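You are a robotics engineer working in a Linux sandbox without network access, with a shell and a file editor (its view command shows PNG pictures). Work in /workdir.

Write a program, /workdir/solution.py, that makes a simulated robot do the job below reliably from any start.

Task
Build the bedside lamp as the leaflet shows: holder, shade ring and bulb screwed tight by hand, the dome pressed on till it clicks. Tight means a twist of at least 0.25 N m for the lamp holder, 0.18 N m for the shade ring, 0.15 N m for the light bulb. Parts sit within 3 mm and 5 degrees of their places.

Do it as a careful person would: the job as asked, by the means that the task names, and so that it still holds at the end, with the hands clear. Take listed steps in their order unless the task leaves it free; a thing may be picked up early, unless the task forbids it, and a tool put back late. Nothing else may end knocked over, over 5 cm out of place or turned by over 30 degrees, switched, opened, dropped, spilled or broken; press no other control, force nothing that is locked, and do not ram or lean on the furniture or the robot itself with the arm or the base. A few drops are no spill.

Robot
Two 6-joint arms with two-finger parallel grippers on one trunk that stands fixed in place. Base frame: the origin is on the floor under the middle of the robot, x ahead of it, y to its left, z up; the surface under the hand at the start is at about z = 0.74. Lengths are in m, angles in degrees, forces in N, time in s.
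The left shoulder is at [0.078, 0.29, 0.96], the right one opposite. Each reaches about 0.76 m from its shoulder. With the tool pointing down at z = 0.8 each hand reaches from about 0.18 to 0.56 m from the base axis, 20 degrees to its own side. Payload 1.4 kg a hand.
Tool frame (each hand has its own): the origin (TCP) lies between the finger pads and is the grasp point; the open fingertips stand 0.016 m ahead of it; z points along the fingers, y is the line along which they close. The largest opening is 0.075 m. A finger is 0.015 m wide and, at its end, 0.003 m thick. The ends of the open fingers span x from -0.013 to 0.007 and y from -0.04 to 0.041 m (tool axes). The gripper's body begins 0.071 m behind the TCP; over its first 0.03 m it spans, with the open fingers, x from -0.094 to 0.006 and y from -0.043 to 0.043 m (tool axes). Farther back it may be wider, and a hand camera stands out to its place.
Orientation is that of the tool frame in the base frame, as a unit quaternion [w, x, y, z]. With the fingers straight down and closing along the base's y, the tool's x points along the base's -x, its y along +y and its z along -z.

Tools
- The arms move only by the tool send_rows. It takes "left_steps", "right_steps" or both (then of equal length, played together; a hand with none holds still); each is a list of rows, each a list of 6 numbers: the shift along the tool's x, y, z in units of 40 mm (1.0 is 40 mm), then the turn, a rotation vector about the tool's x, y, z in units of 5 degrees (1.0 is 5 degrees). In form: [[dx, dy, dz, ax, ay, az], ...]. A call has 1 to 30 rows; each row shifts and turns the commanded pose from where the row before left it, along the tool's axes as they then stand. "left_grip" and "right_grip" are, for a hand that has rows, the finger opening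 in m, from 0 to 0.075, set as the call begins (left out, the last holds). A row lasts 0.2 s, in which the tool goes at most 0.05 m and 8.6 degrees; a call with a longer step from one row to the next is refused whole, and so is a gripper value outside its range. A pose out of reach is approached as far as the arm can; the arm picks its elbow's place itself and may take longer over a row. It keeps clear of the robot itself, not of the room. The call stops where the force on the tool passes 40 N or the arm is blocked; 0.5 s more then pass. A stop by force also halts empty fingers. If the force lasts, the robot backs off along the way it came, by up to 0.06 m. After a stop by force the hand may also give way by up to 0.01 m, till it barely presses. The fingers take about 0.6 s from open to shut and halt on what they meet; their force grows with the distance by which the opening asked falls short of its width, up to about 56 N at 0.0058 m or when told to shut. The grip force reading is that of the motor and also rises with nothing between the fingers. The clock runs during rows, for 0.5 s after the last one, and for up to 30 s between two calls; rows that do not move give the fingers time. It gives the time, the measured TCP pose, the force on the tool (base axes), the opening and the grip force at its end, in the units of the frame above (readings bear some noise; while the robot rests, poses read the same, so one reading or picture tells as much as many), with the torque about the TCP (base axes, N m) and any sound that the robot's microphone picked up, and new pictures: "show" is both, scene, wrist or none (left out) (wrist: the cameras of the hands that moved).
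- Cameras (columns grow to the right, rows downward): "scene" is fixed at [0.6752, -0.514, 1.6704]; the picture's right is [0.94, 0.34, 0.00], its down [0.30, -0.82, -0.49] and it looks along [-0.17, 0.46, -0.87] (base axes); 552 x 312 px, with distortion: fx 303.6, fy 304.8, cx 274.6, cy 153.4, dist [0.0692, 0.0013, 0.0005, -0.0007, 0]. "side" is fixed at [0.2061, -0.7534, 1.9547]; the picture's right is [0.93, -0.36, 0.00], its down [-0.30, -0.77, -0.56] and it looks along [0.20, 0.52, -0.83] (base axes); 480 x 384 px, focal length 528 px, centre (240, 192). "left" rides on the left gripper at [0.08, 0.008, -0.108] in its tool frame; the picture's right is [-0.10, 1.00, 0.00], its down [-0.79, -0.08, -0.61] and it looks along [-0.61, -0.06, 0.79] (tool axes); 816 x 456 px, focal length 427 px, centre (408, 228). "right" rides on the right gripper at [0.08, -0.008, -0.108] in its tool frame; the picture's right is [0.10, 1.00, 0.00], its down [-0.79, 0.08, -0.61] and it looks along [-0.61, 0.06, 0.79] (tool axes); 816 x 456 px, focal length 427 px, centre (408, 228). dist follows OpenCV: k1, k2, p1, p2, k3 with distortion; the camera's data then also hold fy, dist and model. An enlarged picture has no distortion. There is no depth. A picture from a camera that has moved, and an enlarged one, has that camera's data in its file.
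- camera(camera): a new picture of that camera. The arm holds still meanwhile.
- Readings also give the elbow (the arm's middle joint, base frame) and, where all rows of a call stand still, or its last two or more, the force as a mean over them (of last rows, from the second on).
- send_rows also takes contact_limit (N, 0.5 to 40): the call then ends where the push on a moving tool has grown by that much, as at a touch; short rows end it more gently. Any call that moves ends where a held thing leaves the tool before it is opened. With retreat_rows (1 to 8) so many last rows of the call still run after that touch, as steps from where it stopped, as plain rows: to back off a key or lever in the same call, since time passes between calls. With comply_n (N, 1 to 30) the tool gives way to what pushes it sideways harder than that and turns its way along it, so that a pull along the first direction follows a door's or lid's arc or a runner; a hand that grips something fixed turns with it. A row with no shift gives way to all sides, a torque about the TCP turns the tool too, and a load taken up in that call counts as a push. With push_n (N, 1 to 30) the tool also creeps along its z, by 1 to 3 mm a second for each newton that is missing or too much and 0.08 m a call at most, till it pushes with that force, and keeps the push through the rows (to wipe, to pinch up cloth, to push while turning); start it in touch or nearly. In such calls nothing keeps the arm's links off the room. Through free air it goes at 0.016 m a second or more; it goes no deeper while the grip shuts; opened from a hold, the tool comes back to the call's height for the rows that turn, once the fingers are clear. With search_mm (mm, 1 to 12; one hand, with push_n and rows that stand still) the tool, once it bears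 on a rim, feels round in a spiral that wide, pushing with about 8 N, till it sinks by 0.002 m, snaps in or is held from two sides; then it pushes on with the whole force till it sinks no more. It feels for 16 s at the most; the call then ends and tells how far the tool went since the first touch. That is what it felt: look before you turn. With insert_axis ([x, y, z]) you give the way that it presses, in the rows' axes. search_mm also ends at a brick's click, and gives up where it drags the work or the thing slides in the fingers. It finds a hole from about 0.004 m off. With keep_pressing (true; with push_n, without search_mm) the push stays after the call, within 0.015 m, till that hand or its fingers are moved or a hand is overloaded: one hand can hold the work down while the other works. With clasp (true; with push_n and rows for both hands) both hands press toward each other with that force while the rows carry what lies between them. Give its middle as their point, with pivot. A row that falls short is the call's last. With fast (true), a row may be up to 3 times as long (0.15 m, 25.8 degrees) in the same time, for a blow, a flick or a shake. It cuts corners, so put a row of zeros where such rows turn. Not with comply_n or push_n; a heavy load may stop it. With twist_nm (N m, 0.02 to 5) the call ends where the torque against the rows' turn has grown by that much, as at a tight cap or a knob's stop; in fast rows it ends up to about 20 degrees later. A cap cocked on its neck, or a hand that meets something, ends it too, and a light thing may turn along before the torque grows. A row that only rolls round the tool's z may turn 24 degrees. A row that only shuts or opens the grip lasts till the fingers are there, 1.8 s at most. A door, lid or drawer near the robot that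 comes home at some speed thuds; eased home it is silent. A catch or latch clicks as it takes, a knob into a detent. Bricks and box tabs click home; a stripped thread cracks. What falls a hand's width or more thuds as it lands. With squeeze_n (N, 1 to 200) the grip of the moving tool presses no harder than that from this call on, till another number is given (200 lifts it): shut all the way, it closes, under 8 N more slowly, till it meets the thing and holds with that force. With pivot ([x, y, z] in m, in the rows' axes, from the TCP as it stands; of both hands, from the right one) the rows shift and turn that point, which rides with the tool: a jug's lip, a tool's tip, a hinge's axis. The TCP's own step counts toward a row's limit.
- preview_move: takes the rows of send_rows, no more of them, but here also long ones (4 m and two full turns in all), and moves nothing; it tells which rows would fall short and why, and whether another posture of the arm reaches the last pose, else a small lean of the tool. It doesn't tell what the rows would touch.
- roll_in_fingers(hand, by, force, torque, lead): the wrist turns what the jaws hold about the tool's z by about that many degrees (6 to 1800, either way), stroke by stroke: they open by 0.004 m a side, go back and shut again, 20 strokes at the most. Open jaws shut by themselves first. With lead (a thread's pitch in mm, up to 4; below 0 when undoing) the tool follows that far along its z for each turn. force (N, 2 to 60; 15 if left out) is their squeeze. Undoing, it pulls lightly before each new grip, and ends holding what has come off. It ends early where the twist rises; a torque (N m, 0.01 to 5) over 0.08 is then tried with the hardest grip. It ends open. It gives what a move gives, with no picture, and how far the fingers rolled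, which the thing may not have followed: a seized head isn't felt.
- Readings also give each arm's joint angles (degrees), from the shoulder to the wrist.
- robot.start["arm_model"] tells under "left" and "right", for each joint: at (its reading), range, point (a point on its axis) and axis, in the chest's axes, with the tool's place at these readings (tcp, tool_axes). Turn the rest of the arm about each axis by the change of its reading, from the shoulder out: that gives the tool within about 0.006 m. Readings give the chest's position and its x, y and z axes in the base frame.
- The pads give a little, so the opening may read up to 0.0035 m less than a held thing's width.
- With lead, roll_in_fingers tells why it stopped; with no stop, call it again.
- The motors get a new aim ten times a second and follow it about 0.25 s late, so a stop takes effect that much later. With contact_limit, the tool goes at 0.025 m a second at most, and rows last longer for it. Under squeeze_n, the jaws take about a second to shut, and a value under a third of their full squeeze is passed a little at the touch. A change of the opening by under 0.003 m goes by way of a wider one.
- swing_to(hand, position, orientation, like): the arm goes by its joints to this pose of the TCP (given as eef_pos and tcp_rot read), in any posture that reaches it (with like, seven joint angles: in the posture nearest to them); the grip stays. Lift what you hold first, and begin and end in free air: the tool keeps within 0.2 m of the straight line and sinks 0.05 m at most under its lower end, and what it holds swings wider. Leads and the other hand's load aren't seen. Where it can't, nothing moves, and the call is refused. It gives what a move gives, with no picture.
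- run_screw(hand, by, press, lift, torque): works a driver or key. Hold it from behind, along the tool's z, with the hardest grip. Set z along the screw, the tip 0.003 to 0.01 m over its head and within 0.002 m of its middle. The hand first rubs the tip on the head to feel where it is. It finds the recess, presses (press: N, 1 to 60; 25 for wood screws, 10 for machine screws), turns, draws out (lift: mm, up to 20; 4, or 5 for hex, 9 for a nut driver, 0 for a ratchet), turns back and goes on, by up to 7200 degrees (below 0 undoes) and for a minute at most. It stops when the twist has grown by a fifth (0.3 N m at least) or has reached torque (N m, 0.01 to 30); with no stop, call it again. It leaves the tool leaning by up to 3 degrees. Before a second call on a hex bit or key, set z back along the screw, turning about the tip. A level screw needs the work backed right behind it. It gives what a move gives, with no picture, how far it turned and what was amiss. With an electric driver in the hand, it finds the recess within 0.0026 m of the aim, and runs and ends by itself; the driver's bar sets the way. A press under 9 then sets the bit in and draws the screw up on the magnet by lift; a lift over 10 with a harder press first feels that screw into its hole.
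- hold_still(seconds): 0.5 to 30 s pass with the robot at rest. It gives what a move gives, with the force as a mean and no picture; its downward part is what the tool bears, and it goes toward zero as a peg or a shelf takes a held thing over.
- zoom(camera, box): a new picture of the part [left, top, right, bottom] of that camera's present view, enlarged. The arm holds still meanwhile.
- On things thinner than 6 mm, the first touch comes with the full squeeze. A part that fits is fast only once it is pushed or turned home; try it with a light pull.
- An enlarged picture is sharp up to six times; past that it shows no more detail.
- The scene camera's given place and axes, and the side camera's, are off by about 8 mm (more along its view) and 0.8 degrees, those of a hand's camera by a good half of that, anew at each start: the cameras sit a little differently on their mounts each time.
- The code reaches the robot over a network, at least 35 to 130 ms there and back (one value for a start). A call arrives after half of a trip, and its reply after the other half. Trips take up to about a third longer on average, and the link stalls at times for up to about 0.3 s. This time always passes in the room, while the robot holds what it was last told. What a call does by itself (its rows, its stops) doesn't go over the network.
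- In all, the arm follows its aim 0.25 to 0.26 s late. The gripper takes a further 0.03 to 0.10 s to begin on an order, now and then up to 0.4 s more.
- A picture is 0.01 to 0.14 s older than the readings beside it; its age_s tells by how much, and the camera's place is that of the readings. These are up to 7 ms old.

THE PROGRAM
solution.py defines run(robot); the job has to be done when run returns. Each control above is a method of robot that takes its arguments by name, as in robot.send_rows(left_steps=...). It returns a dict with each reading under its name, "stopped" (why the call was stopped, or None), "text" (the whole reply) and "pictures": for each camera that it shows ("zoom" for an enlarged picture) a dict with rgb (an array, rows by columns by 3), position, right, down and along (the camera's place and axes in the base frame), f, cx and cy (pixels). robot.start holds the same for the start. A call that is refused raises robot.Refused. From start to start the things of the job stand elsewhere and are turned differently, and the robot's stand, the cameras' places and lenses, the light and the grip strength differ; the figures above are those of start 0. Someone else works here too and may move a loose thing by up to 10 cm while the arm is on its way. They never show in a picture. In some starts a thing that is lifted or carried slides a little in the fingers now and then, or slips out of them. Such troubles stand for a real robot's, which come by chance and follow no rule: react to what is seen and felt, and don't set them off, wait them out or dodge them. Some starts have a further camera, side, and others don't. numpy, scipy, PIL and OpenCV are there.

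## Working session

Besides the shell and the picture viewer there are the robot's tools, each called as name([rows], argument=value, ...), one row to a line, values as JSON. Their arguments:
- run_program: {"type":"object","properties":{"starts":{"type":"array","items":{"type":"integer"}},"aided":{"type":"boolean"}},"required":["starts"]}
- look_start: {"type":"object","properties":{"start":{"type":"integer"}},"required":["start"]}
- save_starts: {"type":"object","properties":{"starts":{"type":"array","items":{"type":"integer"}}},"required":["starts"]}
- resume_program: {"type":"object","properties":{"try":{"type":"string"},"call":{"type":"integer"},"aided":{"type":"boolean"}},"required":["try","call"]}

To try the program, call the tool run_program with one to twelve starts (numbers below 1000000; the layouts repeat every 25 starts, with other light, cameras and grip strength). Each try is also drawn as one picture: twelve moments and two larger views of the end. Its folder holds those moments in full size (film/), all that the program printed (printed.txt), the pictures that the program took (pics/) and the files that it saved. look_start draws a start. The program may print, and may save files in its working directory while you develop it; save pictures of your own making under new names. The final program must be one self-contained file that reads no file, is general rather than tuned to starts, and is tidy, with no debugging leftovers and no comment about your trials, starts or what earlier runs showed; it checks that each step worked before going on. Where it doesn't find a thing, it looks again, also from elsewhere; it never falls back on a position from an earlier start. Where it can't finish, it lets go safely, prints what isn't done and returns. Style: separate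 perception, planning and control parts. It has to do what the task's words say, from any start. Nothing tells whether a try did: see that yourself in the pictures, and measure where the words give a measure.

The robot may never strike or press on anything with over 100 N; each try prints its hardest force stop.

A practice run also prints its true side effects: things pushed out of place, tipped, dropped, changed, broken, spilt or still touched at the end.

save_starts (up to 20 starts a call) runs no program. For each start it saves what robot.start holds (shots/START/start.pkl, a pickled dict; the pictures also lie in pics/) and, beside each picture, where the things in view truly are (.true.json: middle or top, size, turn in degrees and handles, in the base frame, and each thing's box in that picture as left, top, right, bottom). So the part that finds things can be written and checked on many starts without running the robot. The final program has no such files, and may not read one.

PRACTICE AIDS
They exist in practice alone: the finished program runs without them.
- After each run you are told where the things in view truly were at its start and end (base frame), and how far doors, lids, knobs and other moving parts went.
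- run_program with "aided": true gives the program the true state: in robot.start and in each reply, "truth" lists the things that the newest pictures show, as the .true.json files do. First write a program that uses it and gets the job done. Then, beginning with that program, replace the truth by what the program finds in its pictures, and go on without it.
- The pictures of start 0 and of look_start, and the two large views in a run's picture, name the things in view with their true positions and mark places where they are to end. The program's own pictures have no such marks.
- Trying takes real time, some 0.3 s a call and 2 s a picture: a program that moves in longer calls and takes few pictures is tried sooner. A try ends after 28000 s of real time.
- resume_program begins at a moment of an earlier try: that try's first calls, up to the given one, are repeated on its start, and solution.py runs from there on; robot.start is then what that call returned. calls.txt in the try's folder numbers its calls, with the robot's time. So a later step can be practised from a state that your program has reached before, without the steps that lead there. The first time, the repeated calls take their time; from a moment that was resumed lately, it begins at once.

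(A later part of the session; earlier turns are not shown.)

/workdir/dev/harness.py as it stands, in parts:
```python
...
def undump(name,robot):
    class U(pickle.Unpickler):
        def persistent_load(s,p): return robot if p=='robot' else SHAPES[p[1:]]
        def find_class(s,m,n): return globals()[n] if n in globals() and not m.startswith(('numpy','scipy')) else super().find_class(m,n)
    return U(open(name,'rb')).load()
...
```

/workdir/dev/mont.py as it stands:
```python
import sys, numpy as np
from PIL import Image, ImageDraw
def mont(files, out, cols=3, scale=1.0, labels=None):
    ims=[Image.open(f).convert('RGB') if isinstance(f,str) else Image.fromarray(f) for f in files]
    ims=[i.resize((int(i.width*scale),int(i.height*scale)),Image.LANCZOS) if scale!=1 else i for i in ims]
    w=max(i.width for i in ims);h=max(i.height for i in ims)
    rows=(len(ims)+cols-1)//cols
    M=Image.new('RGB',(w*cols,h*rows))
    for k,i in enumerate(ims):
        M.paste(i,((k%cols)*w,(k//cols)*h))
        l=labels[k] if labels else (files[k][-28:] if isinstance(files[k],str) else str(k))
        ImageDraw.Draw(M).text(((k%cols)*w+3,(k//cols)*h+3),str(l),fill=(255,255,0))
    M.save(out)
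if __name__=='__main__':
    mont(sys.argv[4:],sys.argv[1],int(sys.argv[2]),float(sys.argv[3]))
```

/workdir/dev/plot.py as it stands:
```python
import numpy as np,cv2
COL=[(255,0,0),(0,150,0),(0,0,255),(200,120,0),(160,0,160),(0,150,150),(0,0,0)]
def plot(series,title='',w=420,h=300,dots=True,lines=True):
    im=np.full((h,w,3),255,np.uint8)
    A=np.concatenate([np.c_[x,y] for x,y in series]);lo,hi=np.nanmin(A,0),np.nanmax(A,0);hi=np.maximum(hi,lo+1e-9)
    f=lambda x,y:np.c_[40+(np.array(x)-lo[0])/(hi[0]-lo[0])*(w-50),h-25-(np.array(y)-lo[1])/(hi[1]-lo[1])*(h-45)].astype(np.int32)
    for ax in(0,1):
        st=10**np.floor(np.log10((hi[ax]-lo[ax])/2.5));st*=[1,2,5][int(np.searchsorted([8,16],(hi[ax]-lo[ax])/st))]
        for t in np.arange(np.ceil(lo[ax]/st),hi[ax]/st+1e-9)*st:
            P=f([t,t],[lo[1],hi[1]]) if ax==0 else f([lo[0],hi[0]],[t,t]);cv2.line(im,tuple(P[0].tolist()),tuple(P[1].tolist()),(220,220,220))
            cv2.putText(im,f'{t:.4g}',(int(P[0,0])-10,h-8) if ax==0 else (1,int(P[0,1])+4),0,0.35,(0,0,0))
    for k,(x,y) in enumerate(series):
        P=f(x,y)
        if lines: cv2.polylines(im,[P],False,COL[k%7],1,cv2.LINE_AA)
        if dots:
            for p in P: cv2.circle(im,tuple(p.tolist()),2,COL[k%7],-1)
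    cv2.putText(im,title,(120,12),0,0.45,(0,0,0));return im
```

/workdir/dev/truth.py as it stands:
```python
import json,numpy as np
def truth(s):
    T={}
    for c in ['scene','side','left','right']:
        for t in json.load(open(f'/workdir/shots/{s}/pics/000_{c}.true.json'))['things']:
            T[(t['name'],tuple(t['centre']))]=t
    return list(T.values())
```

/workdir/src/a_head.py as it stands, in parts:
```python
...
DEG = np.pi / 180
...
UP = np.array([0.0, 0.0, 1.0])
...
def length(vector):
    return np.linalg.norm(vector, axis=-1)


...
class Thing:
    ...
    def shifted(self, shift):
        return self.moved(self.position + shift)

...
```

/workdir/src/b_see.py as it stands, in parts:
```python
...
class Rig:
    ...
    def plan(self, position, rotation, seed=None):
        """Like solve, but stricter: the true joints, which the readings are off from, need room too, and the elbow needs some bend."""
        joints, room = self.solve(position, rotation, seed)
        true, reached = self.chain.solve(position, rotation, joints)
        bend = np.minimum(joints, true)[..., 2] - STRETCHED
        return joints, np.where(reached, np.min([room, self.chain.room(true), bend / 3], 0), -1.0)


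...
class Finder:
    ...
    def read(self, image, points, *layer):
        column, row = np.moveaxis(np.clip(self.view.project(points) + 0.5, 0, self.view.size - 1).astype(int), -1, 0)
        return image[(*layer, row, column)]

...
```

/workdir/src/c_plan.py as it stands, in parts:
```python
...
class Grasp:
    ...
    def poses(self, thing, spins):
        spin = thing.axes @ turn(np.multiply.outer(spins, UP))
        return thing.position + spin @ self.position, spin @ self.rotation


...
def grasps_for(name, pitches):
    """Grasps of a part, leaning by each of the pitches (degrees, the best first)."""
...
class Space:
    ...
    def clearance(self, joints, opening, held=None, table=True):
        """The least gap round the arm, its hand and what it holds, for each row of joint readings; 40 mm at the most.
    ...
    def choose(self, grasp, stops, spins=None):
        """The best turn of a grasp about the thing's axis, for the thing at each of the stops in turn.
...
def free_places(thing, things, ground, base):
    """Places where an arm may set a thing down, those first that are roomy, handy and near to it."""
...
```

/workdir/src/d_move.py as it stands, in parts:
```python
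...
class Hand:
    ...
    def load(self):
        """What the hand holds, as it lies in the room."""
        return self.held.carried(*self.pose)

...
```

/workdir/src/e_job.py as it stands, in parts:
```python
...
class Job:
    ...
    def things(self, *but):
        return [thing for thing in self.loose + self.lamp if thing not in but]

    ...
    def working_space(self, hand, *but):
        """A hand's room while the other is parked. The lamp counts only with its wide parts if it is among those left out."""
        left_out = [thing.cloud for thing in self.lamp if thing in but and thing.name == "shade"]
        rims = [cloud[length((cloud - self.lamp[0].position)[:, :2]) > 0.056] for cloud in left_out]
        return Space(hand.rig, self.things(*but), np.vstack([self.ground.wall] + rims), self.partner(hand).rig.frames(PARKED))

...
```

```bash
cd /workdir; ls runs/049_start203 | tr '\n' ' ' | fold -w 200; cat dev/load.py dev/prof2.py dev/mock.py | cut -c1-200; rm -f view/a.png; fs=""; for s in 200 202 203 204 206 208; do fs="$fs $(ls runs/049_start$s/v*_stock.jpg | tail -8 | head -1) $(ls runs/049_start$s/v*_stock.jpg | tail -4 | head -1)"; done; python dev/mont.py view/a.png 4 0.5 $fs
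```

```text
calls.txt film film.png job1.pkl job2.pkl job3.pkl job4.pkl job5.pkl log.txt pics printed.txt solution.py v001_scene.jpg v001_scene.pkl v002_stock.jpg v002_stock.pkl v003_stock.jpg v003_stock.pkl v004
_stock.jpg v004_stock.pkl v005_stock.jpg v005_stock.pkl v006_stock.jpg v006_stock.pkl v007_stock.jpg v007_stock.pkl v008_stock.jpg v008_stock.pkl v009_stock.jpg v009_stock.pkl v010_stock.jpg v010_stoc
k.pkl v011_stock.jpg v011_stock.pkl v012_stock.jpg v012_stock.pkl v013_stock.jpg v013_stock.pkl v014_stock.jpg v014_stock.pkl v015_foot_near.jpg v015_foot_near.pkl v016_foot_near.jpg v016_foot_near.pk
l v017_cover_near.jpg v017_cover_near.pkl v018_cover_near.jpg v018_cover_near.pkl v019_cover_seat.jpg v019_cover_seat.pkl v020_cover_seat.jpg v020_cover_seat.pkl v021_cover_seat.jpg v021_cover_seat.pk
l v022_cover_seat.jpg v022_cover_seat.pkl v023_cover_seat.jpg v023_cover_seat.pkl v024_cover_seat.jpg v024_cover_seat.pkl v025_cover_seat.jpg v025_cover_seat.pkl v026_cover_seat.jpg v026_cover_seat.pk
l v027_cover_seat.jpg v027_cover_seat.pkl v028_cover_seat.jpg v028_cover_seat.pkl v029_cover_seat.jpg v029_cover_seat.pkl v030_cover_seat.jpg v030_cover_seat.pkl v031_cover_seat.jpg v031_cover_seat.pk
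l v032_cover_seat.jpg v032_cover_seat.pkl v033_stock.jpg v033_stock.pkl v034_stock.jpg v034_stock.pkl v035_stock.jpg v035_stock.pkl v036_stock.jpg v036_stock.pkl v037_stock.jpg v037_stock.pkl v038_sto
ck.jpg v038_stock.pkl v039_stock.jpg v039_stock.pkl v040_stock.jpg v040_stock.pkl v041_stock.jpg v041_stock.pkl v042_stock.jpg v042_stock.pkl v043_stock.jpg v043_stock.pkl v044_stock.jpg v044_stock.pk
l v045_stock.jpg v045_stock.pkl v046_foot_near.jpg v046_foot_near.pkl v047_foot_near.jpg v047_foot_near.pkl v048_cover_seat.jpg v048_cover_seat.pkl v049_cover_seat.jpg v049_cover_seat.pkl v050_cover_s
eat.jpg v050_cover_seat.pkl v051_cover_seat.jpg v051_cover_seat.pkl v052_cover_seat.jpg v052_cover_seat.pkl v053_cover_seat.jpg v053_cover_seat.pkl v054_cover_seat.jpg v054_cover_seat.pkl v055_cover_s
eat.jpg v055_cover_seat.pkl v056_cover_seat.jpg v056_cover_seat.pkl v057_cover_seat.jpg v057_cover_seat.pkl v058_cover_seat.jpg v058_cover_seat.pkl v059_cover_seat.jpg v059_cover_seat.pkl v060_cover_s
eat.jpg v060_cover_seat.pkl v061_stock.jpg v061_stock.pkl v062_stock.jpg v062_stock.pkl v063_stock.jpg v063_stock.pkl v064_stock.jpg v064_stock.pkl v065_stock.jpg v065_stock.pkl v066_stock.jpg v066_st
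ock.pkl v067_stock.jpg v067_stock.pkl v068_stock.jpg v068_stock.pkl v069_stock.jpg v069_stock.pkl v070_stock.jpg v070_stock.pkl v071_stock.jpg v071_stock.pkl v072_stock.jpg v072_stock.pkl v073_cover_s
eat.jpg v073_cover_seat.pkl v074_cover_seat.jpg v074_cover_seat.pkl v075_cover_seat.jpg v075_cover_seat.pkl v076_cover_seat.jpg v076_cover_seat.pkl v077_cover_seat.jpg v077_cover_seat.pkl v078_cover_s
eat.jpg v078_cover_seat.pkl v079_cover_seat.jpg v079_cover_seat.pkl v080_cover_seat.jpg v080_cover_seat.pkl v081_cover_seat.jpg v081_cover_seat.pkl v082_cover_seat.jpg v082_cover_seat.pkl v083_cover_s
eat.jpg v083_cover_seat.pkl v084_cover_seat.jpg v084_cover_seat.pkl v085_cover_seat.jpg v085_cover_seat.pkl v086_cover_seat.jpg v086_cover_seat.pkl v087_stock.jpg v087_stock.pkl v088_stock.jpg v088_st
ock.pkl v089_stock.jpg v089_stock.pkl v090_stock.jpg v090_stock.pkl v091_stock.jpg v091_stock.pkl v092_stock.jpg v092_stock.pkl v093_stock.jpg v093_stock.pkl v094_stock.jpg v094_stock.pkl v095_stock.j
pg v095_stock.pkl v096_stock.jpg v096_stock.pkl v097_stock.jpg v097_stock.pkl v098_stock.jpg v098_stock.pkl v099_stock.jpg v099_stock.pkl v100_cover_seat.jpg v100_cover_seat.pkl v101_cover_seat.jpg v1
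01_cover_seat.pkl v102_cover_seat.jpg v102_cover_seat.pkl v103_cover_seat.jpg v103_cover_seat.pkl v104_cover_seat.jpg v104_cover_seat.pkl v105_cover_seat.jpg v105_cover_seat.pkl v106_cover_seat.jpg v1
06_cover_seat.pkl v107_cover_seat.jpg v107_cover_seat.pkl v108_cover_seat.jpg v108_cover_seat.pkl v109_cover_seat.jpg v109_cover_seat.pkl v110_cover_seat.jpg v110_cover_seat.pkl v111_cover_seat.jpg v1
11_cover_seat.pkl v112_stock.jpg v112_stock.pkl v113_stock.jpg v113_stock.pkl v114_stock.jpg v114_stock.pkl v115_stock.jpg v115_stock.pkl v116_stock.jpg v116_stock.pkl v117_stock.jpg v117_stock.pkl v1
18_stock.jpg v118_stock.pkl v119_stock.jpg v119_stock.pkl v120_stock.jpg v120_stock.pkl v121_stock.jpg v121_stock.pkl v122_stock.jpg v122_stock.pkl import glob
for f in sorted(glob.glob('/workdir/src/*.py'))+['/workdir/dev/harness.py']: exec(compile(open(f).read(),f,'exec'))
from mont import mont
from plot import plot
from truth import truth
exec(open('/workdir/dev/load.py').read())
import sys,glob
def load(f):
    v,things=undump(f,None);v.image=cv2.GaussianBlur(v.rgb.astype(np.float32),(0,0),0.7)+12;return v,things
def refine(name,fn,p,files,tilt=3*DEG):
    p=np.array(p,float);p0=p.copy();obs=[]
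    for f in files:
        v,things=load(f)
        for t in things:
            if t.name==name: obs.append([v,t,[o for o in things if o is not t],t.middle.copy(),f])
    for reach in (8,6,4,3,3,2,2,2):
        S=Shape(fn(*p),SHAPES[name].colour);A=S.section;B=np.roll(A,-1,0);dP=[(np.array(fn(*(p+0.01*e)))/1000-A)/0.01 for e in np.eye(len(p))]
        n=len(p)+6*len(obs);Js=[];offs=[];ws=[]
        for i,o in enumerate(obs):
            v,t,others=o[:3];t.shape=S
            X,N=v.outline(t,others)
            if len(X)<5: continue
            off,g=v.seek(X,N,reach);a=v.leverage(X,N)
            l=(X-t.position)@t.axes;rz=np.c_[np.hypot(l[:,0],l[:,1]),l[:,2]];er=l[:,:2]/np.maximum(rz[:,:1],1e-9)
            tt=np.clip(((rz[:,None]-A)*(B-A)).sum(2)/np.maximum(((B-A)**2).sum(1),1e-12),0,1)
            kk=np.linalg.norm(A+tt[...,None]*(B-A)-rz[:,None],axis=2).argmin(1);tk=tt[np.arange(len(X)),kk][:,None]
            J=np.zeros((len(X),n))
            for j,d in enumerate(dP):
                e=d[kk]*(1-tk)+d[(kk+1)%len(A)]*tk
                J[:,j]=(a*(np.c_[er*e[:,:1],e[:,1]]@t.axes.T)).sum(1)
            J[:,len(p)+6*i:len(p)+6*i+6]=np.c_[a/1000,np.cross(X-t.middle,a)*DEG]
            Js.append(J);offs.append(off);ws.append(g)
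        J=np.concatenate(Js);off=np.concatenate(offs);w0=np.concatenate(ws)
        Pm=np.diag([1.0]*len(p)+[0.3,0.3,0.3,.3,.3,.3]*len(obs));e0=np.r_[p0-p,np.concatenate([np.r_[(o[3]-o[1].middle)*1000,np.cross(o[1].axis,UP)/DEG] for o in obs])]
        x=np.zeros(n)
        for it in range(6):
            w=w0/(1+((off-J@x)/max(0.3*reach,0.7))**2)**2
            x=np.linalg.solve(J.T@(J*w[:,None])+Pm,J.T@(w*off)+Pm@e0)
        p+=x[:len(p)]
        for i,o in enumerate(obs):
            d=x[len(p)+6*i:len(p)+6*i+6];t=o[1];m=t.middle+d[:3]/1000;ax=turn(d[3:]*DEG)@t.axis;o[1]=t.moved(m-ax*t.shape.height/2,ax)
        print(reach,np.round(p,2),'sup %.2f'%np.mean((np.abs(off-J@x)<1)&(w0>0.2)),len(obs))
    return p,obs
exec(open('/workdir/dev/load.py').read())
import sys,json
QUIET=[True]
_log=log
def log(*a):
    if not QUIET[0] or str(a[0]).startswith(('DRAG','TROUBLE','NO POST','!!')): _log('   ',*a)
def snap(*a): pass
def short(h): return ''
def TT(*a): return ''
def kd(*a): pass
def on_trouble(job,step,trouble):
    import traceback
    _log('    TROUBLE',step.name,trouble,[f.name+':'+str(f.lineno) for f in traceback.extract_tb(trouble.__traceback__)]);dump(job,'/tmp/mock%d.pkl'%job.s);raise SystemExit
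class Counting: 
    Refused=KeyError
    def __init__(s,start): s.start=start
JOB=[None]
def follow(self,path,rest=2,strain=None,**o):
    path=np.atleast_2d(path);job=JOB[0]
    if 'grip' in o: self.opening=o['grip']
    room=np.minimum(path-self.rig.chain.limits[0],self.rig.chain.limits[1]-path).min()
    if room<1.5*DEG: log('!! limit',self.side,job.now,round(room/DEG,1),path[np.minimum(path-self.rig.chain.limits[0],self.rig.chain.limits[1]-path).min(1).argmin()]/DEG)
    true,ok=self.rig.chain.solve(*self.rig.frames(path)[:2],path);room=self.rig.chain.room(true)
    if room.min()<0.5*DEG or true[:,2].min()<22*DEG or not ok.all(): log('!! true',self.side,job.now,sys._getframe(1).f_code.co_name,sys._getframe(2).f_code.co_name,ok.all(),true[room.argmin()]/DEG,tr
    if path[:,2].min()<22*DEG: log('!! stretched',self.side,job.now,path[:,2].min()/DEG)
    job.rows+=len(path)+rest+4
    but=[] if self.held is None else job.lamp
    caller=sys._getframe(1).f_code.co_name
    if caller!='travel':
        gap=job.space(self,*but).clearance(path[::2],self.opening,None,table=False).min()
        if gap<(-1 if job.now in ('cover','ring') else 2)*MM: log('!! gap',self.side,job.now,caller,sys._getframe(2).f_code.co_name,round(gap*1000,1))
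    self.joints=self.aim=path[-1]
def settle(self,position,rotation,*a,**k): self.slide(position,rotation);return 0
def sink(self,depth,push=0): self.slide(self.pose[0]-UP*depth);return True
def grip(self,opening,squeeze=200,rows=1): self.opening=opening
def take(self,hand,thing,grasp,squeeze):
    hand.opening=grasp.width;hand.held,hand.grasp=thing.within(*hand.pose),grasp
def gauge(self,hand,step,mouth,posted=True):
    watcher=self.partner(hand);eye=watcher.rig.camera(watcher.posture)[0]
    if not posted:
        ray=mouth.point-hand.rig.camera(hand.posture)[0]
        if not self.watch(watcher,mouth.point,step.watch,ray): log('NO POST',step.name)
        else:
            e=mouth.point-watcher.rig.camera(watcher.posture)[0];self.note.append('w%.0f/%.0f'%(length(e)*100,abs(np.sin(bearing(e)-bearing(ray)))*10))
def stroke(self,hand,step,spins,goal,push=0.0):
    grasp=Grasp.of(hand.held,hand.grasp.width)
    spin = spins[0] + wrap(bearing(np.cross(hand.pose[1][:, 1], UP)) - spins[0])
    hand.wind(grasp,self.lamp[-1].shifted(-UP*1.5*MM),spin,spins[-1],step.lead)
    self.k+=1;self.note.append('%s%d'%(hand.side[0],round((spin-spins[-1])/DEG)));self.lamp[-1]=self.on_lamp(step.name,step.seat)
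    return spins[-1],(0.0,0.0,0.15,0.5)[min(self.k,3)]
Hand.follow=follow;Hand.settle=settle;Hand.sink=sink;Hand.grip=grip;Hand.relax=Hand.recount=lambda s:False;Hand.bear_down=lambda s,p:setattr(s,"clicked",True)
Job.take=take;Job.gauge=gauge;Job.stroke=stroke
Job.look=Job.learn=Job.place_lamp=Job.check_grip=lambda s,*a:None
Job.refit=lambda s,view,thing,guess,spread:guess
Job.sight=lambda s,view,step:(step.seat,1)
def free_hands(self,step,keep):
    self.now='free';real_free(self,step,keep)
real_free=Job.free_hands;Job.free_hands=free_hands
_perform=Job.perform
def perform(self,step):
    self.now=step.name;self.k=0;self.note.append(step.name[:3]+':');_perform(self,step)
Job.perform=perform
_pp=Job.plan_pick
def plan_pick(self,*a,**k):
    r=_pp(self,*a,**k);self.note.append('none' if not r else '%s%.0f'%(r[0].side[0].upper(),np.arccos(-r[3].rotation[2,2])/DEG));return r
Job.plan_pick=plan_pick
def layout(s):
    T=truth(s);out=[]
    for t in T:
        if t['name'] in NAMES:
            n=NAMES[t['name']]
            if t['tilt']>30:
                m=lying_poses(n)[20];out.append(m.shifted(np.array(t['centre'])*[1,1,0]))
            else: out.append(Thing(n,t['centre'][:2]+[t['foot_top_z'][0]]))
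    return out
def mock(s):
    t0=time.time()
    start=pickle.load(open(f'/workdir/shots/{s}/start.pkl','rb'));job=JOB[0]=Job(Counting(start));job.s=s;job.rows=0;job.note=[];job.now='start'
    if os.path.exists(f'/workdir/dev/cv/rigs{s%25}.pkl'):
        rigs=undump(f'/workdir/dev/cv/rigs{(s+int(os.environ.get("ROT",0)))%25}.pkl',None)
        for h,r in zip(job.hands,rigs): h.rig.errors=r.errors.copy()
    things=layout(s);job.lamp=[t for t in things if t.name=='foot'];job.loose=[t for t in things if t.name!='foot'];job.ground.extend(things,job.bases);job.scene_pose=1
    _log('start',s,job.missing())
    for h in job.hands: h.joints=h.aim=PARKED.copy()
    try:
        job.build();job.free_hands(STEPS[-1],False)
    except SystemExit: pass
    _log('   ',' '.join(job.note),'| R',length((job.bases-job.lamp[0].position)[:,:2])*100,'cpu',round(time.time()-t0),'rows',job.rows)
if __name__=='__main__':
    for s in (map(int,sys.argv[1:]) if len(sys.argv)>1 else range(25)): mock(s)
```

View /workdir/view/a.png

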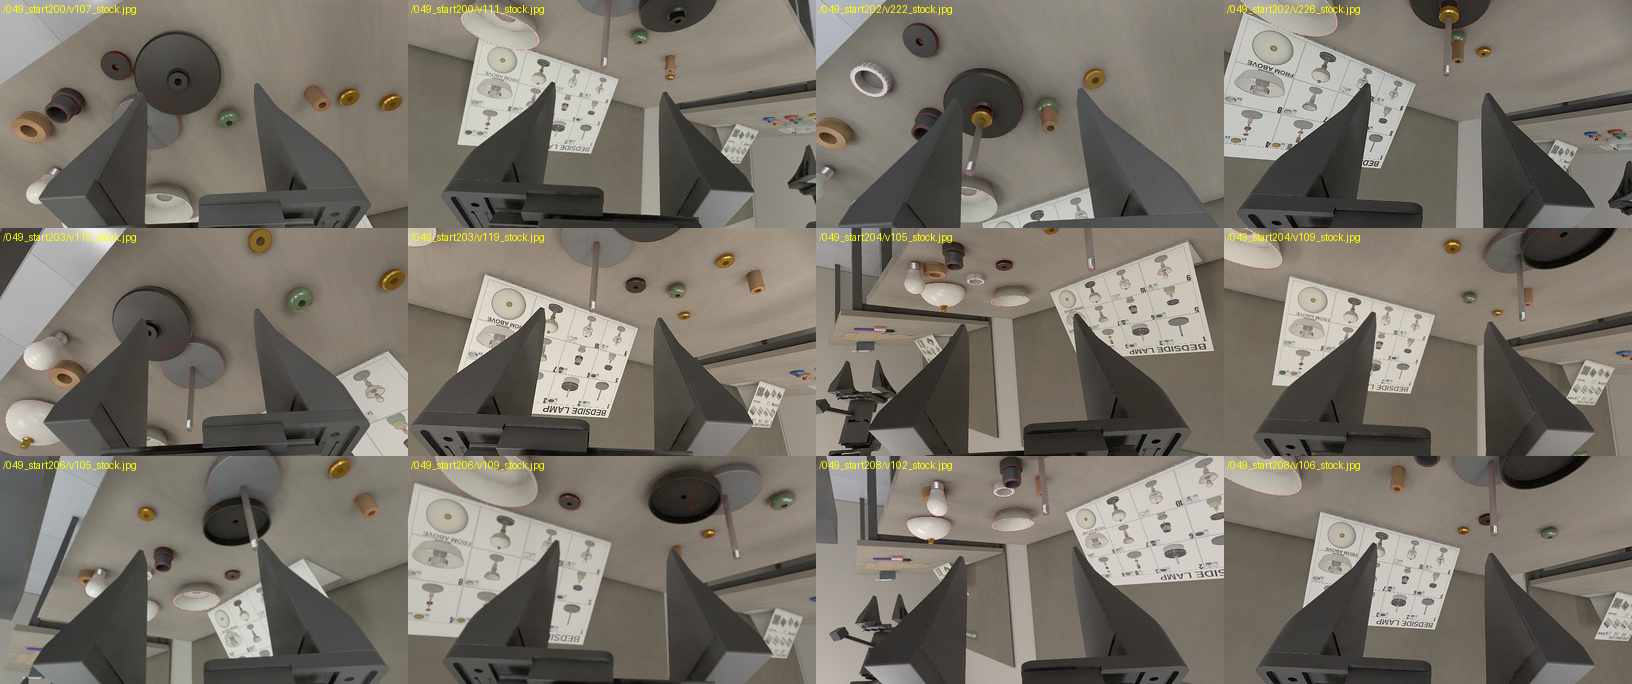

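```bash
cd /workdir; cp -r src dev/src_old6; awk '/^DROPPING holder/{f=1} f' runs/049_start201/log.txt | grep -v "^  lamp\|height\|^credit" | cut -c1-260 | head -24; echo; awk '/^DROPPING holder/{f=1} f' runs/049_start211/log.txt | grep -v "^  lamp\|height\|^credit" | cut -c1-260 | head -8; echo; grep -v "^  lamp\|height\|^credit" runs/049_start211/log.txt | awk '/^SEAT cover/{f=1} f' | cut -c1-260 | head -34
```

```text
DROPPING holder 9 26 [387.2 -92.  859.3] lamp [445.9  52.6 740. ]
  TEXT 817.5 heard: thud
DROPPED holder [308. -79. 726.] tilt 100 yaw 72.0
TROUBLE holder the left arm was stopped on its way t 822.4 796.1 ['build:2229', 'perform:2354', 'perform:2179', 'lead_in:2037', 'goto:1804']
RECOUNT left [-2.7 -1.7  1.1  0.2 -2.2 -1.2]
STOCK missing [] stand[0.8 0.7 0. ] ring[1.1 0.6 0. ] shade[0.6 1.1 0. ] dome[1.  2.1 0. ] bulb[ 1.3 -5.3  0. ] holder[-22.   41.3  25.1] foot[-145.5  127.7    0. ] cover[115.5  32.7   2. ] collar[-42.5   3.7  36. ] sleeve[  78.5 -198.3   47. ] bead[-20.5 154.
REACH holder left cost 7.8 q [50.1 42.8 83.2 43.6 76.6 41.8] t 973.4
  refit holder [ 1.3 -1.5 -1.2] 0.9 249
  refit holder [-0.6 -0.3  0.6] 0.85 318
  at [ 0.4 -1.4  0.8] t 985.3 F [3.2, -1.2, 5.2] M [0.12, -0.01, -0.07] gap 0.0588 
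  gap t 988.2 F [1.5, -0.8, 4.1] M [0.01, -0.07, -0.03] gap 0.0434 
TROUBLE holder the fingers missed the holder t 990.3 934.8 ['build:2229', 'perform:2354', 'perform:2178', 'pick:1869', 'move_aside:1878', 'lift:1884', 'take:1856']
STOCK missing [] stand[0.9 0.8 0. ] ring[1.  0.8 0. ] shade[0.5 1.2 0. ] dome[1.  2.3 0. ] bulb[ 2.  -5.5  0. ] holder[-22.1  42.4  25.1] foot[-147.9  128.2    0. ] cover[113.1  33.2   2. ] collar[-44.9   4.2  36. ] sleeve[  76.1 -197.8   47. ] bead[-22.9 155.
REACH holder left cost 7.8 q [49.5 43.  83.4 43.4 76.4 41.3] t 1094.3
  refit holder [ 0.7  3.1 -1.5] 0.9 250
  refit holder [-0.5 -0.   0.4] 0.84 325
  at [ 0.5 -0.3  1.3] t 1106.3 F [-3.4, 3.3, 2.3] M [0.02, -0.04, 0.08] gap 0.0591 
  gap t 1108.6 F [-3.4, 2.0, 0.2] M [0.01, 0.06, -0.03] gap 0.0439 
TROUBLE holder the fingers missed the holder t 1110.7 1066.8 ['build:2229', 'perform:2354', 'perform:2178', 'pick:1869', 'move_aside:1878', 'lift:1884', 'take:1856']
STOCK missing [] stand[0.9 0.8 0. ] ring[1.  0.9 0. ] shade[0.5 1.3 0. ] dome[1.1 2.3 0. ] bulb[ 2.3 -5.3  0. ] holder[-22.4  42.9  25.1] foot[-146.1  128.1    0. ] cover[114.9  33.1   2. ] collar[-43.1   4.1  36. ] sleeve[  77.9 -197.9   47. ] bead[-21.1 155.
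REACH holder left cost 7.8 q [50.  42.3 84.2 43.5 76.3 41.4] t 1212.4
  refit holder [ 2.3 -0.7 -1.4] 0.87 247
  refit holder [-0.5  0.1  0.2] 0.86 321
  at [-0.6 -1.4  0.9] t 1224.4 F [-2.5, 3.7, 2.4] M [0.04, 0.0, 0.04] gap 0.0591 

DROPPING holder 7 24 [ 509.9 -192.3  829. ] lamp [458.9 -66.3 740. ]
  TEXT 917.5 heard: thud
DROPPED holder [ 514. -259.  726.] tilt 100 yaw -105.0
TROUBLE holder the right arm was stopped on its way t 872.7 921.4 ['build:2229', 'perform:2354', 'perform:2179', 'lead_in:2037', 'goto:1804']
RECOUNT right [ 1.2  0.9 -0.7 -0.3  1.   0.5]
STOCK missing [] dome[0.7 1.1 0. ] ring[0.3 1.6 0. ] shade[-0.7  2.1  0. ] stand[-1.4  4.1  0. ] bulb[0.7 0.6 0. ] holder[  24.9 -159.5   25.1] foot[-246.9  -55.8    0. ] cover[-276.9 -287.8    2. ] collar[  -9.9 -365.8   36. ] sleeve[-123.9 -220.8   47. ] bea
TROUBLE holder no holder is found that a hand can take t 1026.7 1036.1 ['build:2229', 'perform:2354', 'perform:2178', 'pick:1871']
STOCK missing [] dome[0.7 1.1 0. ] ring[0.3 1.6 0. ] shade[-0.7  2.1  0. ] stand[-1.4  4.1  0. ] bulb[0.7 0.6 0. ] holder[  24.9 -159.5   25.1] foot[-246.6  -56.5    0. ] cover[-276.6 -288.5    2. ] collar[  -9.6 -366.5   36. ] sleeve[-123.6 -221.5   47. ] bea

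SEAT cover 0.42 t 220.4 foot [597. -37. 740.] tilt 0 yaw -17.0; cover [596. -36. 742.] tilt 0 yaw -166.0
REACH collar left cost 1.8 q [-13.6  16.6 142.9 -27.   89.6  -0.3] t 231.6
  refit collar [ 0.7 -0.4 -0.7] 0.87 174
  refit collar [-0.  -0.3  0.6] 0.9 174
  at [-2.   0.1  1. ] t 239.3 F [-8.9, -4.9, 13.9] M [0.27, 0.24, 0.29] gap 0.0516 
  TEXT 241.0 stopped in row 1 (left hand): the force on the tool passed its limit at 40 N (the readings are from after the stop); the commanded pose is now the measured onestopped in row 1 (left hand): the force on the tool passed its limit at 40 N (the readin
  up [-0.8  0.2 34.4] strain [-0.1  0.  -0.1 -0.  -0.1 -0. ] t 244.5 F [-0.7, -0.2, -3.5] M [0.03, -0.03, -0.05] gap 0.0313 stops so far: 1, the hardest at 40 N
  inhand [-5.7  0.8 -2.9] [-0.3 -3.3  0.4] sup 0.18 167 gap 31.3
TROUBLE collar the collar is not seen in the fingers t 244.5 197.7 ['build:2229', 'perform:2354', 'perform:2178', 'pick:1864', 'lift:1892', 'check_grip:1775']
STOCK missing [] dome[-0.   1.1  0. ] ring[-0.2  1.7  0. ] holder[0.4 1.  0. ] sleeve[-1.   1.1  0. ] collar[-1.  2.  0.] shade[-1.6  2.3  0. ] spacer[-0.3  1.4  0. ] bead[-1.  1.  0.] stand[-1.4  4.1  0. ] bulb[2.9 1.5 0. ] collar[0.6 2.2 0. ] foot[-110.9  -2
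REACH collar left cost 0.6 q [-13.7  19.2 135.9 -14.8  89.2  -0.1] t 374.1
  refit collar [ 2.   0.3 -0.7] 0.93 163
  refit collar [-0.1  0.3  0.9] 0.93 178
  at [-1.6 -0.1  1.1] t 382.2 F [-7.9, -1.3, 9.5] M [0.2, 0.16, 0.15] gap 0.052 stops so far: 1, the hardest at 40 N
  TEXT 383.1 stopped in row 1 (left hand): the force on the tool passed its limit at 40 N (the readings are from after the stop); the commanded pose is now the measured onestopped in row 1 (left hand): the force on the tool passed its limit at 40 N (the readin
  gap t 384.1 F [-1.9, -1.3, 2.7] M [0.1, 0.06, 0.08] gap 0.0444 stops so far: 2, the hardest at 40 N
TROUBLE collar the fingers missed the collar t 386.3 355.1 ['build:2229', 'perform:2354', 'perform:2178', 'pick:1864', 'lift:1884', 'take:1856']
STOCK missing [] dome[-0.1  1.   0. ] ring[-0.1  1.6  0. ] holder[0.4 0.9 0. ] sleeve[-1.  1.  0.] collar[-1.   1.9  0. ] shade[-1.6  2.3  0. ] spacer[-0.2  1.3  0. ] bead[-0.9  1.   0. ] stand[-1.4  4.1  0. ] bulb[2.9 1.5 0. ] collar[-0.3  2.1  0. ] foot[-111
REACH collar left cost 0.6 q [-13.4  17.9 135.9 -15.6  89.1   0.6] t 474.2
  refit collar [ 0.7  0.  -0.5] 0.96 162
  refit collar [0.  0.2 0.7] 0.85 176
  at [1.  0.2 1.2] t 486.0 F [-2.7, -0.8, 4.3] M [0.1, 0.02, 0.0] gap 0.0524 stops so far: 2, the hardest at 40 N
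  up [-3.  -0.8 32.9] strain [-0.1 -0.4  0.  -0.4 -0.3  0. ] t 491.5 F [0.2, 0.3, -2.0] M [0.04, -0.04, 0.03] gap 0.0287 stops so far: 2, the hardest at 40 N
  inhand [-0.1  0.  -0.1] [-0.4 -0.   0.3] sup 0.91 160 gap 28.7
MATE collar [31.8 60.3 38.4 39.9 88.3  0.5]
  inhand [ 0.3 -0.2 -0. ] [ 0.3  0.  -0.3] sup 0.88 161 gap 28.8
    view own [-3.8  1.3 16.4] sup 0.88 161 0.72 61 tilt [0.7 0.9] => [-2.8  0.5 15.8] +- [1.6 1.2 0.9] true [-6.  3. 14.]
    view obs [-6.6  0.9 14.9] sup 0.89 54 0.83 228 tilt [0.7 1.2] => [-5.   2.1 15.7] +- [0.3 0.3 0.2] true [-6.  3. 14.]
  settled t 513.9 F [-6.8, 3.9, -1.1] M [0.01, -0.03, 0.04] gap 0.0288 stops so far: 2, the hardest at 40 N
  inhand [-0.1 -0.  -0.3] [ 0.3 -1.7 -0.2] sup 0.89 161 gap 28.8
    view own [-0.6  0.3  2.7] sup 0.89 161 0.98 45 tilt [-0.3  1.1] => [-0.5  0.1  2.9] +- [0.4 0.3 0.3] true [-2.  1.  2.]
    view obs [-2.   0.   2.1] sup 0.84 43 0.87 260 tilt [-0.5  1.4] => [-1.   0.5  2.8] +- [0.2 0.2 0.2] true [-2.  1.  2.]
  settled t 516.3 F [2.4, -0.4, 0.5] M [0.02, 0.04, 0.04] gap 0.0288 stops so far: 2, the hardest at 40 N
  inhand [-0. -0.  0.] [ 0.   0.1 -0. ] sup 0.9 159 gap 28.8
```

```bash
cd /workdir; rm -f view/a.png; python dev/mont.py view/a.png 3 0.65 $(ls runs/049_start201/v*holder_near.jpg | sed -n 3,4p) $(ls runs/049_start211/v*_stock.jpg | tail -8 | head -1) $(ls runs/049_start211/v*collar_near.jpg | head -2) $(ls runs/049_start211/v*collar_held.jpg | head -1)
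```

```text
(no output)
```

View /workdir/view/a.png

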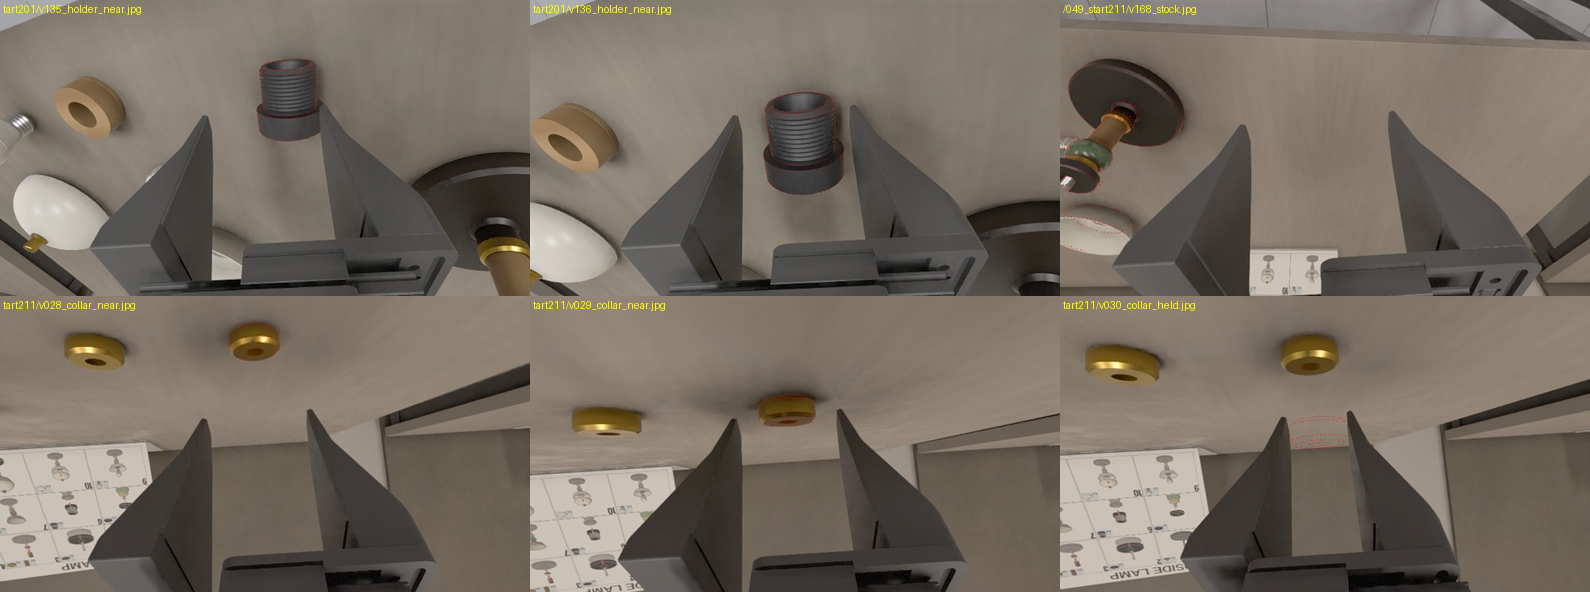

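```bash
cd /workdir; cat > /tmp/t1.py <<'E'
exec(open('/workdir/dev/load.py').read())
job=undump('runs/049_start211/job4.pkl',None)
for t in job.things(): print(t.name,t.middle*1000,t.axis*100)
h=[t for t in job.loose if t.name=='holder'][0]
for hand in job.hands:
    print(hand.side,len(free_places(h,job.things(),job.ground,hand.rig.base)),length((hand.rig.base-h.middle)[:2]))
    sp=job.working_space(hand,h)
    for p in (40,52,58,66,80,90,100,115,130,-40,-55,-66,-80,-90,-100,-115,-130):
        g=grasps_for('holder',[p])[0]
        spins=np.arange(0,360,6)*DEG
        J,room=hand.rig.plan(*g.poses(h,spins));J2,room2=hand.rig.plan(*g.poses(h.shifted(UP*.04),spins))
        ok=np.minimum(room,room2)>2*DEG
        print(p,ok.sum(),(sp.clearance(J[ok],g.opening)*1000).max() if ok.any() else None, sp.choose(g,[h,h.shifted(UP*.04)]) is not None)
E
OMP_NUM_THREADS=1 python /tmp/t1.py
```

```text
dome [ 509.7 -350.9  778. ] [  0.   0. 100.]
ring [ 548.3 -184.4  748. ] [  0.   0. 100.]
shade [ 738.3 -239.9  760. ] [  0.   0. 100.]
stand [ 419.6 -208.9  751.6] [  0.   0. 100.]
bulb [ 421.7 -212.4  783.1] [  0.   0. 100.]
holder [ 513.4 -256.9  761.7] [-98.7   2.7 -15.6]
foot [459.1 -64.8 811. ] [  0.   0. 100.]
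cover [459.1 -64.8 759. ] [  0.   0. 100.]
collar [459.1 -64.8 781.6] [  0.   0. 100.]
sleeve [459.1 -64.8 807. ] [  0.   0. 100.]
bead [459.1 -64.8 839. ] [  0.   0. 100.]
collar [459.1 -64.8 856.6] [  0.   0. 100.]
spacer [459.1 -64.8 867. ] [  0.   0. 100.]
left 106 0.7156590161045288
40 4 -47.2635329461697 False
52 5 -34.29194004862668 False
58 5 -27.22106147084713 False
66 4 -22.984783748519533 False
80 3 -16.25147341255917 False
90 2 -40.17286638591274 False
100 1 -45.26450962483294 False
115 0 None False
130 0 None False
-40 13 -28.5655049911947 False
-55 11 -11.581574485332965 False
-66 8 -12.847727864578772 False
-80 0 None False
-90 0 None False
-100 0 None False
-115 0 None False
-130 0 None False
right 62 0.447654283595462
40 0 None False
52 0 None False
58 0 None False
66 0 None False
80 0 None False
90 0 None False
100 0 None False
115 0 None False
130 0 None False
-40 21 -18.92833877489919 False
-55 27 -1.7633526146846115 False
-66 28 -1.6281570902232505 False
-80 25 -1.5931529615385922 False
-90 21 -1.2800840755099498 False
-100 15 -1.2696150471915666 False
-115 0 None False
-130 0 None False
```

```bash
cd /workdir; awk '/^SLID bulb/{f=1} f' runs/048_start109/log.txt runs/047_start109/log.txt 2>/dev/null | grep -v "^  lamp\|height\|^credit" | cut -c1-200 | head -12; grep -B7 "^SLID bulb" runs/04[78]_start109/log.txt | cut -c1-200; grep -n "0\.9\b" src/*.py | cut -c1-170; cat dev/ed.py
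```

```text
SEAT ring -0.59 t 1383.3 
REACH bulb right cost 0.0 q [ -1.7  -6.4 145.6   9.   89.2   3.3] t 1394.3
  refit bulb [ 0.1 -0.1  0.1] 0.9 147
  refit bulb [ 2.1  0.1 -1.8] 0.89 158
  at [-4.9 -1.3 -5.7] t 1407.3 F [-0.5, -1.4, 1.3] M [0.02, -0.04, 0.04] gap 0.0673 
  up [ 6.4  0.2 41.6] strain [-0.1 -0.1  0.  -0.1 -0.3 -0.2] t 1413.3 F [-1.1, 0.3, -2.5] M [0.01, -0.07, -0.02] gap 0.0424 
  inhand [ 0.1  0.9 -1.3] [-0.5  0.3  0.3] sup 0.72 148 gap 42.4
SLID bulb
src/b_see.py:25:                                          (0, 0, -2, 0, -0.9, 0), (0, 0, 0, 0, 0, 0)])
src/b_see.py:432:        lying = thing.axis[2] < 0.9
src/b_see.py:446:               (thing.axis[2] > 0.9 or other.shape.distance((thing.cloud - other.position) @ other.axes).min() > -8 * MM)
src/e_job.py:220:        fit = Fit(view, [guess] + riders, spread, self.things(*group), 1e-5 if guess.axis[2] > 0.9 else 3 * DEG)
src/e_job.py:274:                                                          for thing in things if thing.name in REVERSIBLE and thing.axis[2] < 0.9]
src/e_job.py:371:                again = now and ([np.inf] if model.axis[2] > 0.9 else space.choose(grasps_for(name, [58])[0], stops))
src/e_job.py:500:        for tolerance in np.array([1.1, 0.9, 0.8, 0.8, 0.8]) * MM:
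def sub(f,a,b,n=1):
    f='/workdir/src/'+f if '/' not in f else f
    s=open(f).read();assert s.count(a)>=1,('missing',a);assert n==0 or s.count(a)==n,('count',s.count(a),a);open(f,'w').write(s.replace(a,b))
```

```bash
cd /workdir; f=$(grep -l "^SLID bulb" runs/04[78]_start109/log.txt); awk '/^SLID bulb/{f=1} f' $f | grep -v "^  lamp\|height\|^credit" | cut -c1-200 | head -24
```

```text
SLID bulb
REACH bulb right cost 0.0 q [-10.5  22.9 111.3  14.2  89.3   2.9] t 1435.6
  refit bulb [ 1.3 -0.2  0.3] 0.91 149
  refit bulb [-0.  -0.3 -0.4] 0.82 164
  at [ 0.9  0.4 -0.5] t 1443.5 F [-0.3, 0.7, 1.5] M [0.03, 0.05, -0.03] gap 0.0671 
  up [ 0.4 -0.2 36.9] strain [-0.1 -0.1 -0.3 -0.1  0.1 -0. ] t 1449.8 F [-0.5, 0.0, -2.9] M [-0.01, -0.04, 0.04] gap 0.043 
  inhand [-0.4  0.   0.6] [ 0.4 -1.3 -0.2] sup 0.86 153 gap 43.0
MATE bulb [ 10.5  29.2  70.1  67.5  61.5 -61.4]
  inhand [-0.3  0.   0.6] [-0.2 -0.1  0.1] sup 0.81 153 gap 43.0
    view own [ 4.4 -2.5 29.2] sup 0.81 153 0.8 362 tilt [-0.2 -0. ] => [ 4.4 -2.2 29. ] +- [0.3 1.3 1.1] true None
    view obs [ 4.  -2.3 29.4] sup 0.74 110 0.83 683 tilt [0.  1.2] => [ 4.3 -2.6 29.3] +- [0.2 0.3 0.2] true None
  settled t 1471.2 F [5.1, 0.3, 1.6] M [-0.08, 0.04, -0.04] gap 0.043 
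  inhand [ 0. -0.  0.] [ 0.2  0.5 -0.1] sup 0.8 148 gap 43.0
    view own [ 0.7 -0.7  6.1] sup 0.8 148 0.76 393 tilt [-0.7  0.5] => [ 0.6 -0.9  6.3] +- [0.2 0.5 0.4] true None
    view obs [ 0.1 -1.6  6.6] sup 0.66 108 0.83 765 tilt [-0.2  1.5] => [ 0.5 -1.5  6.6] +- [0.2 0.3 0.2] true None
  settled t 1473.3 F [2.1, 1.2, -0.8] M [-0.04, 0.02, -0.01] gap 0.043 
  inhand [-0.   0.   0.1] [ 0.   0.1 -0. ] sup 0.81 144 gap 43.0
    view own [0.1 0.2 6.9] sup 0.81 144 0.73 399 tilt [-0.6  0.2] => [0.1 0.1 6.9] +- [0.2 0.3 0.2] true None
    view obs [-0.3  0.1  7.1] sup 0.68 103 0.8 758 tilt [-0.5  1.2] => [0.  0.  6.9] +- [0.2 0.2 0.2] true None
  sunk [-0.8 -0.  -9.5] t 1480.8 F [-3.3, -0.1, -0.7] M [-0.03, 0.0, 0.01] gap 0.043 
  inhand [0. 0. 0.] [ 0.1  0.4 -0. ] sup 0.71 120 gap 43.0
    view own [ -1.2  -0.1 -10.1] sup 0.71 120 0.71 425 tilt [1.3 1. ] => [-1.1 -0.4 -9.6] +- [0.2 0.3 0.3] true None
    view obs [-2.9  1.2 -9.5] sup 0.77 69 0.82 772 tilt [1.3 1.5] => [-1.1 -0.2 -9.9] +- [0.2 0.2 0.2] true None
  down [-0.9  0.6  1.1] t 1484.0 F [5.5, -1.1, 2.7] M [-0.1, 0.36, 0.05] gap 0.043  
```

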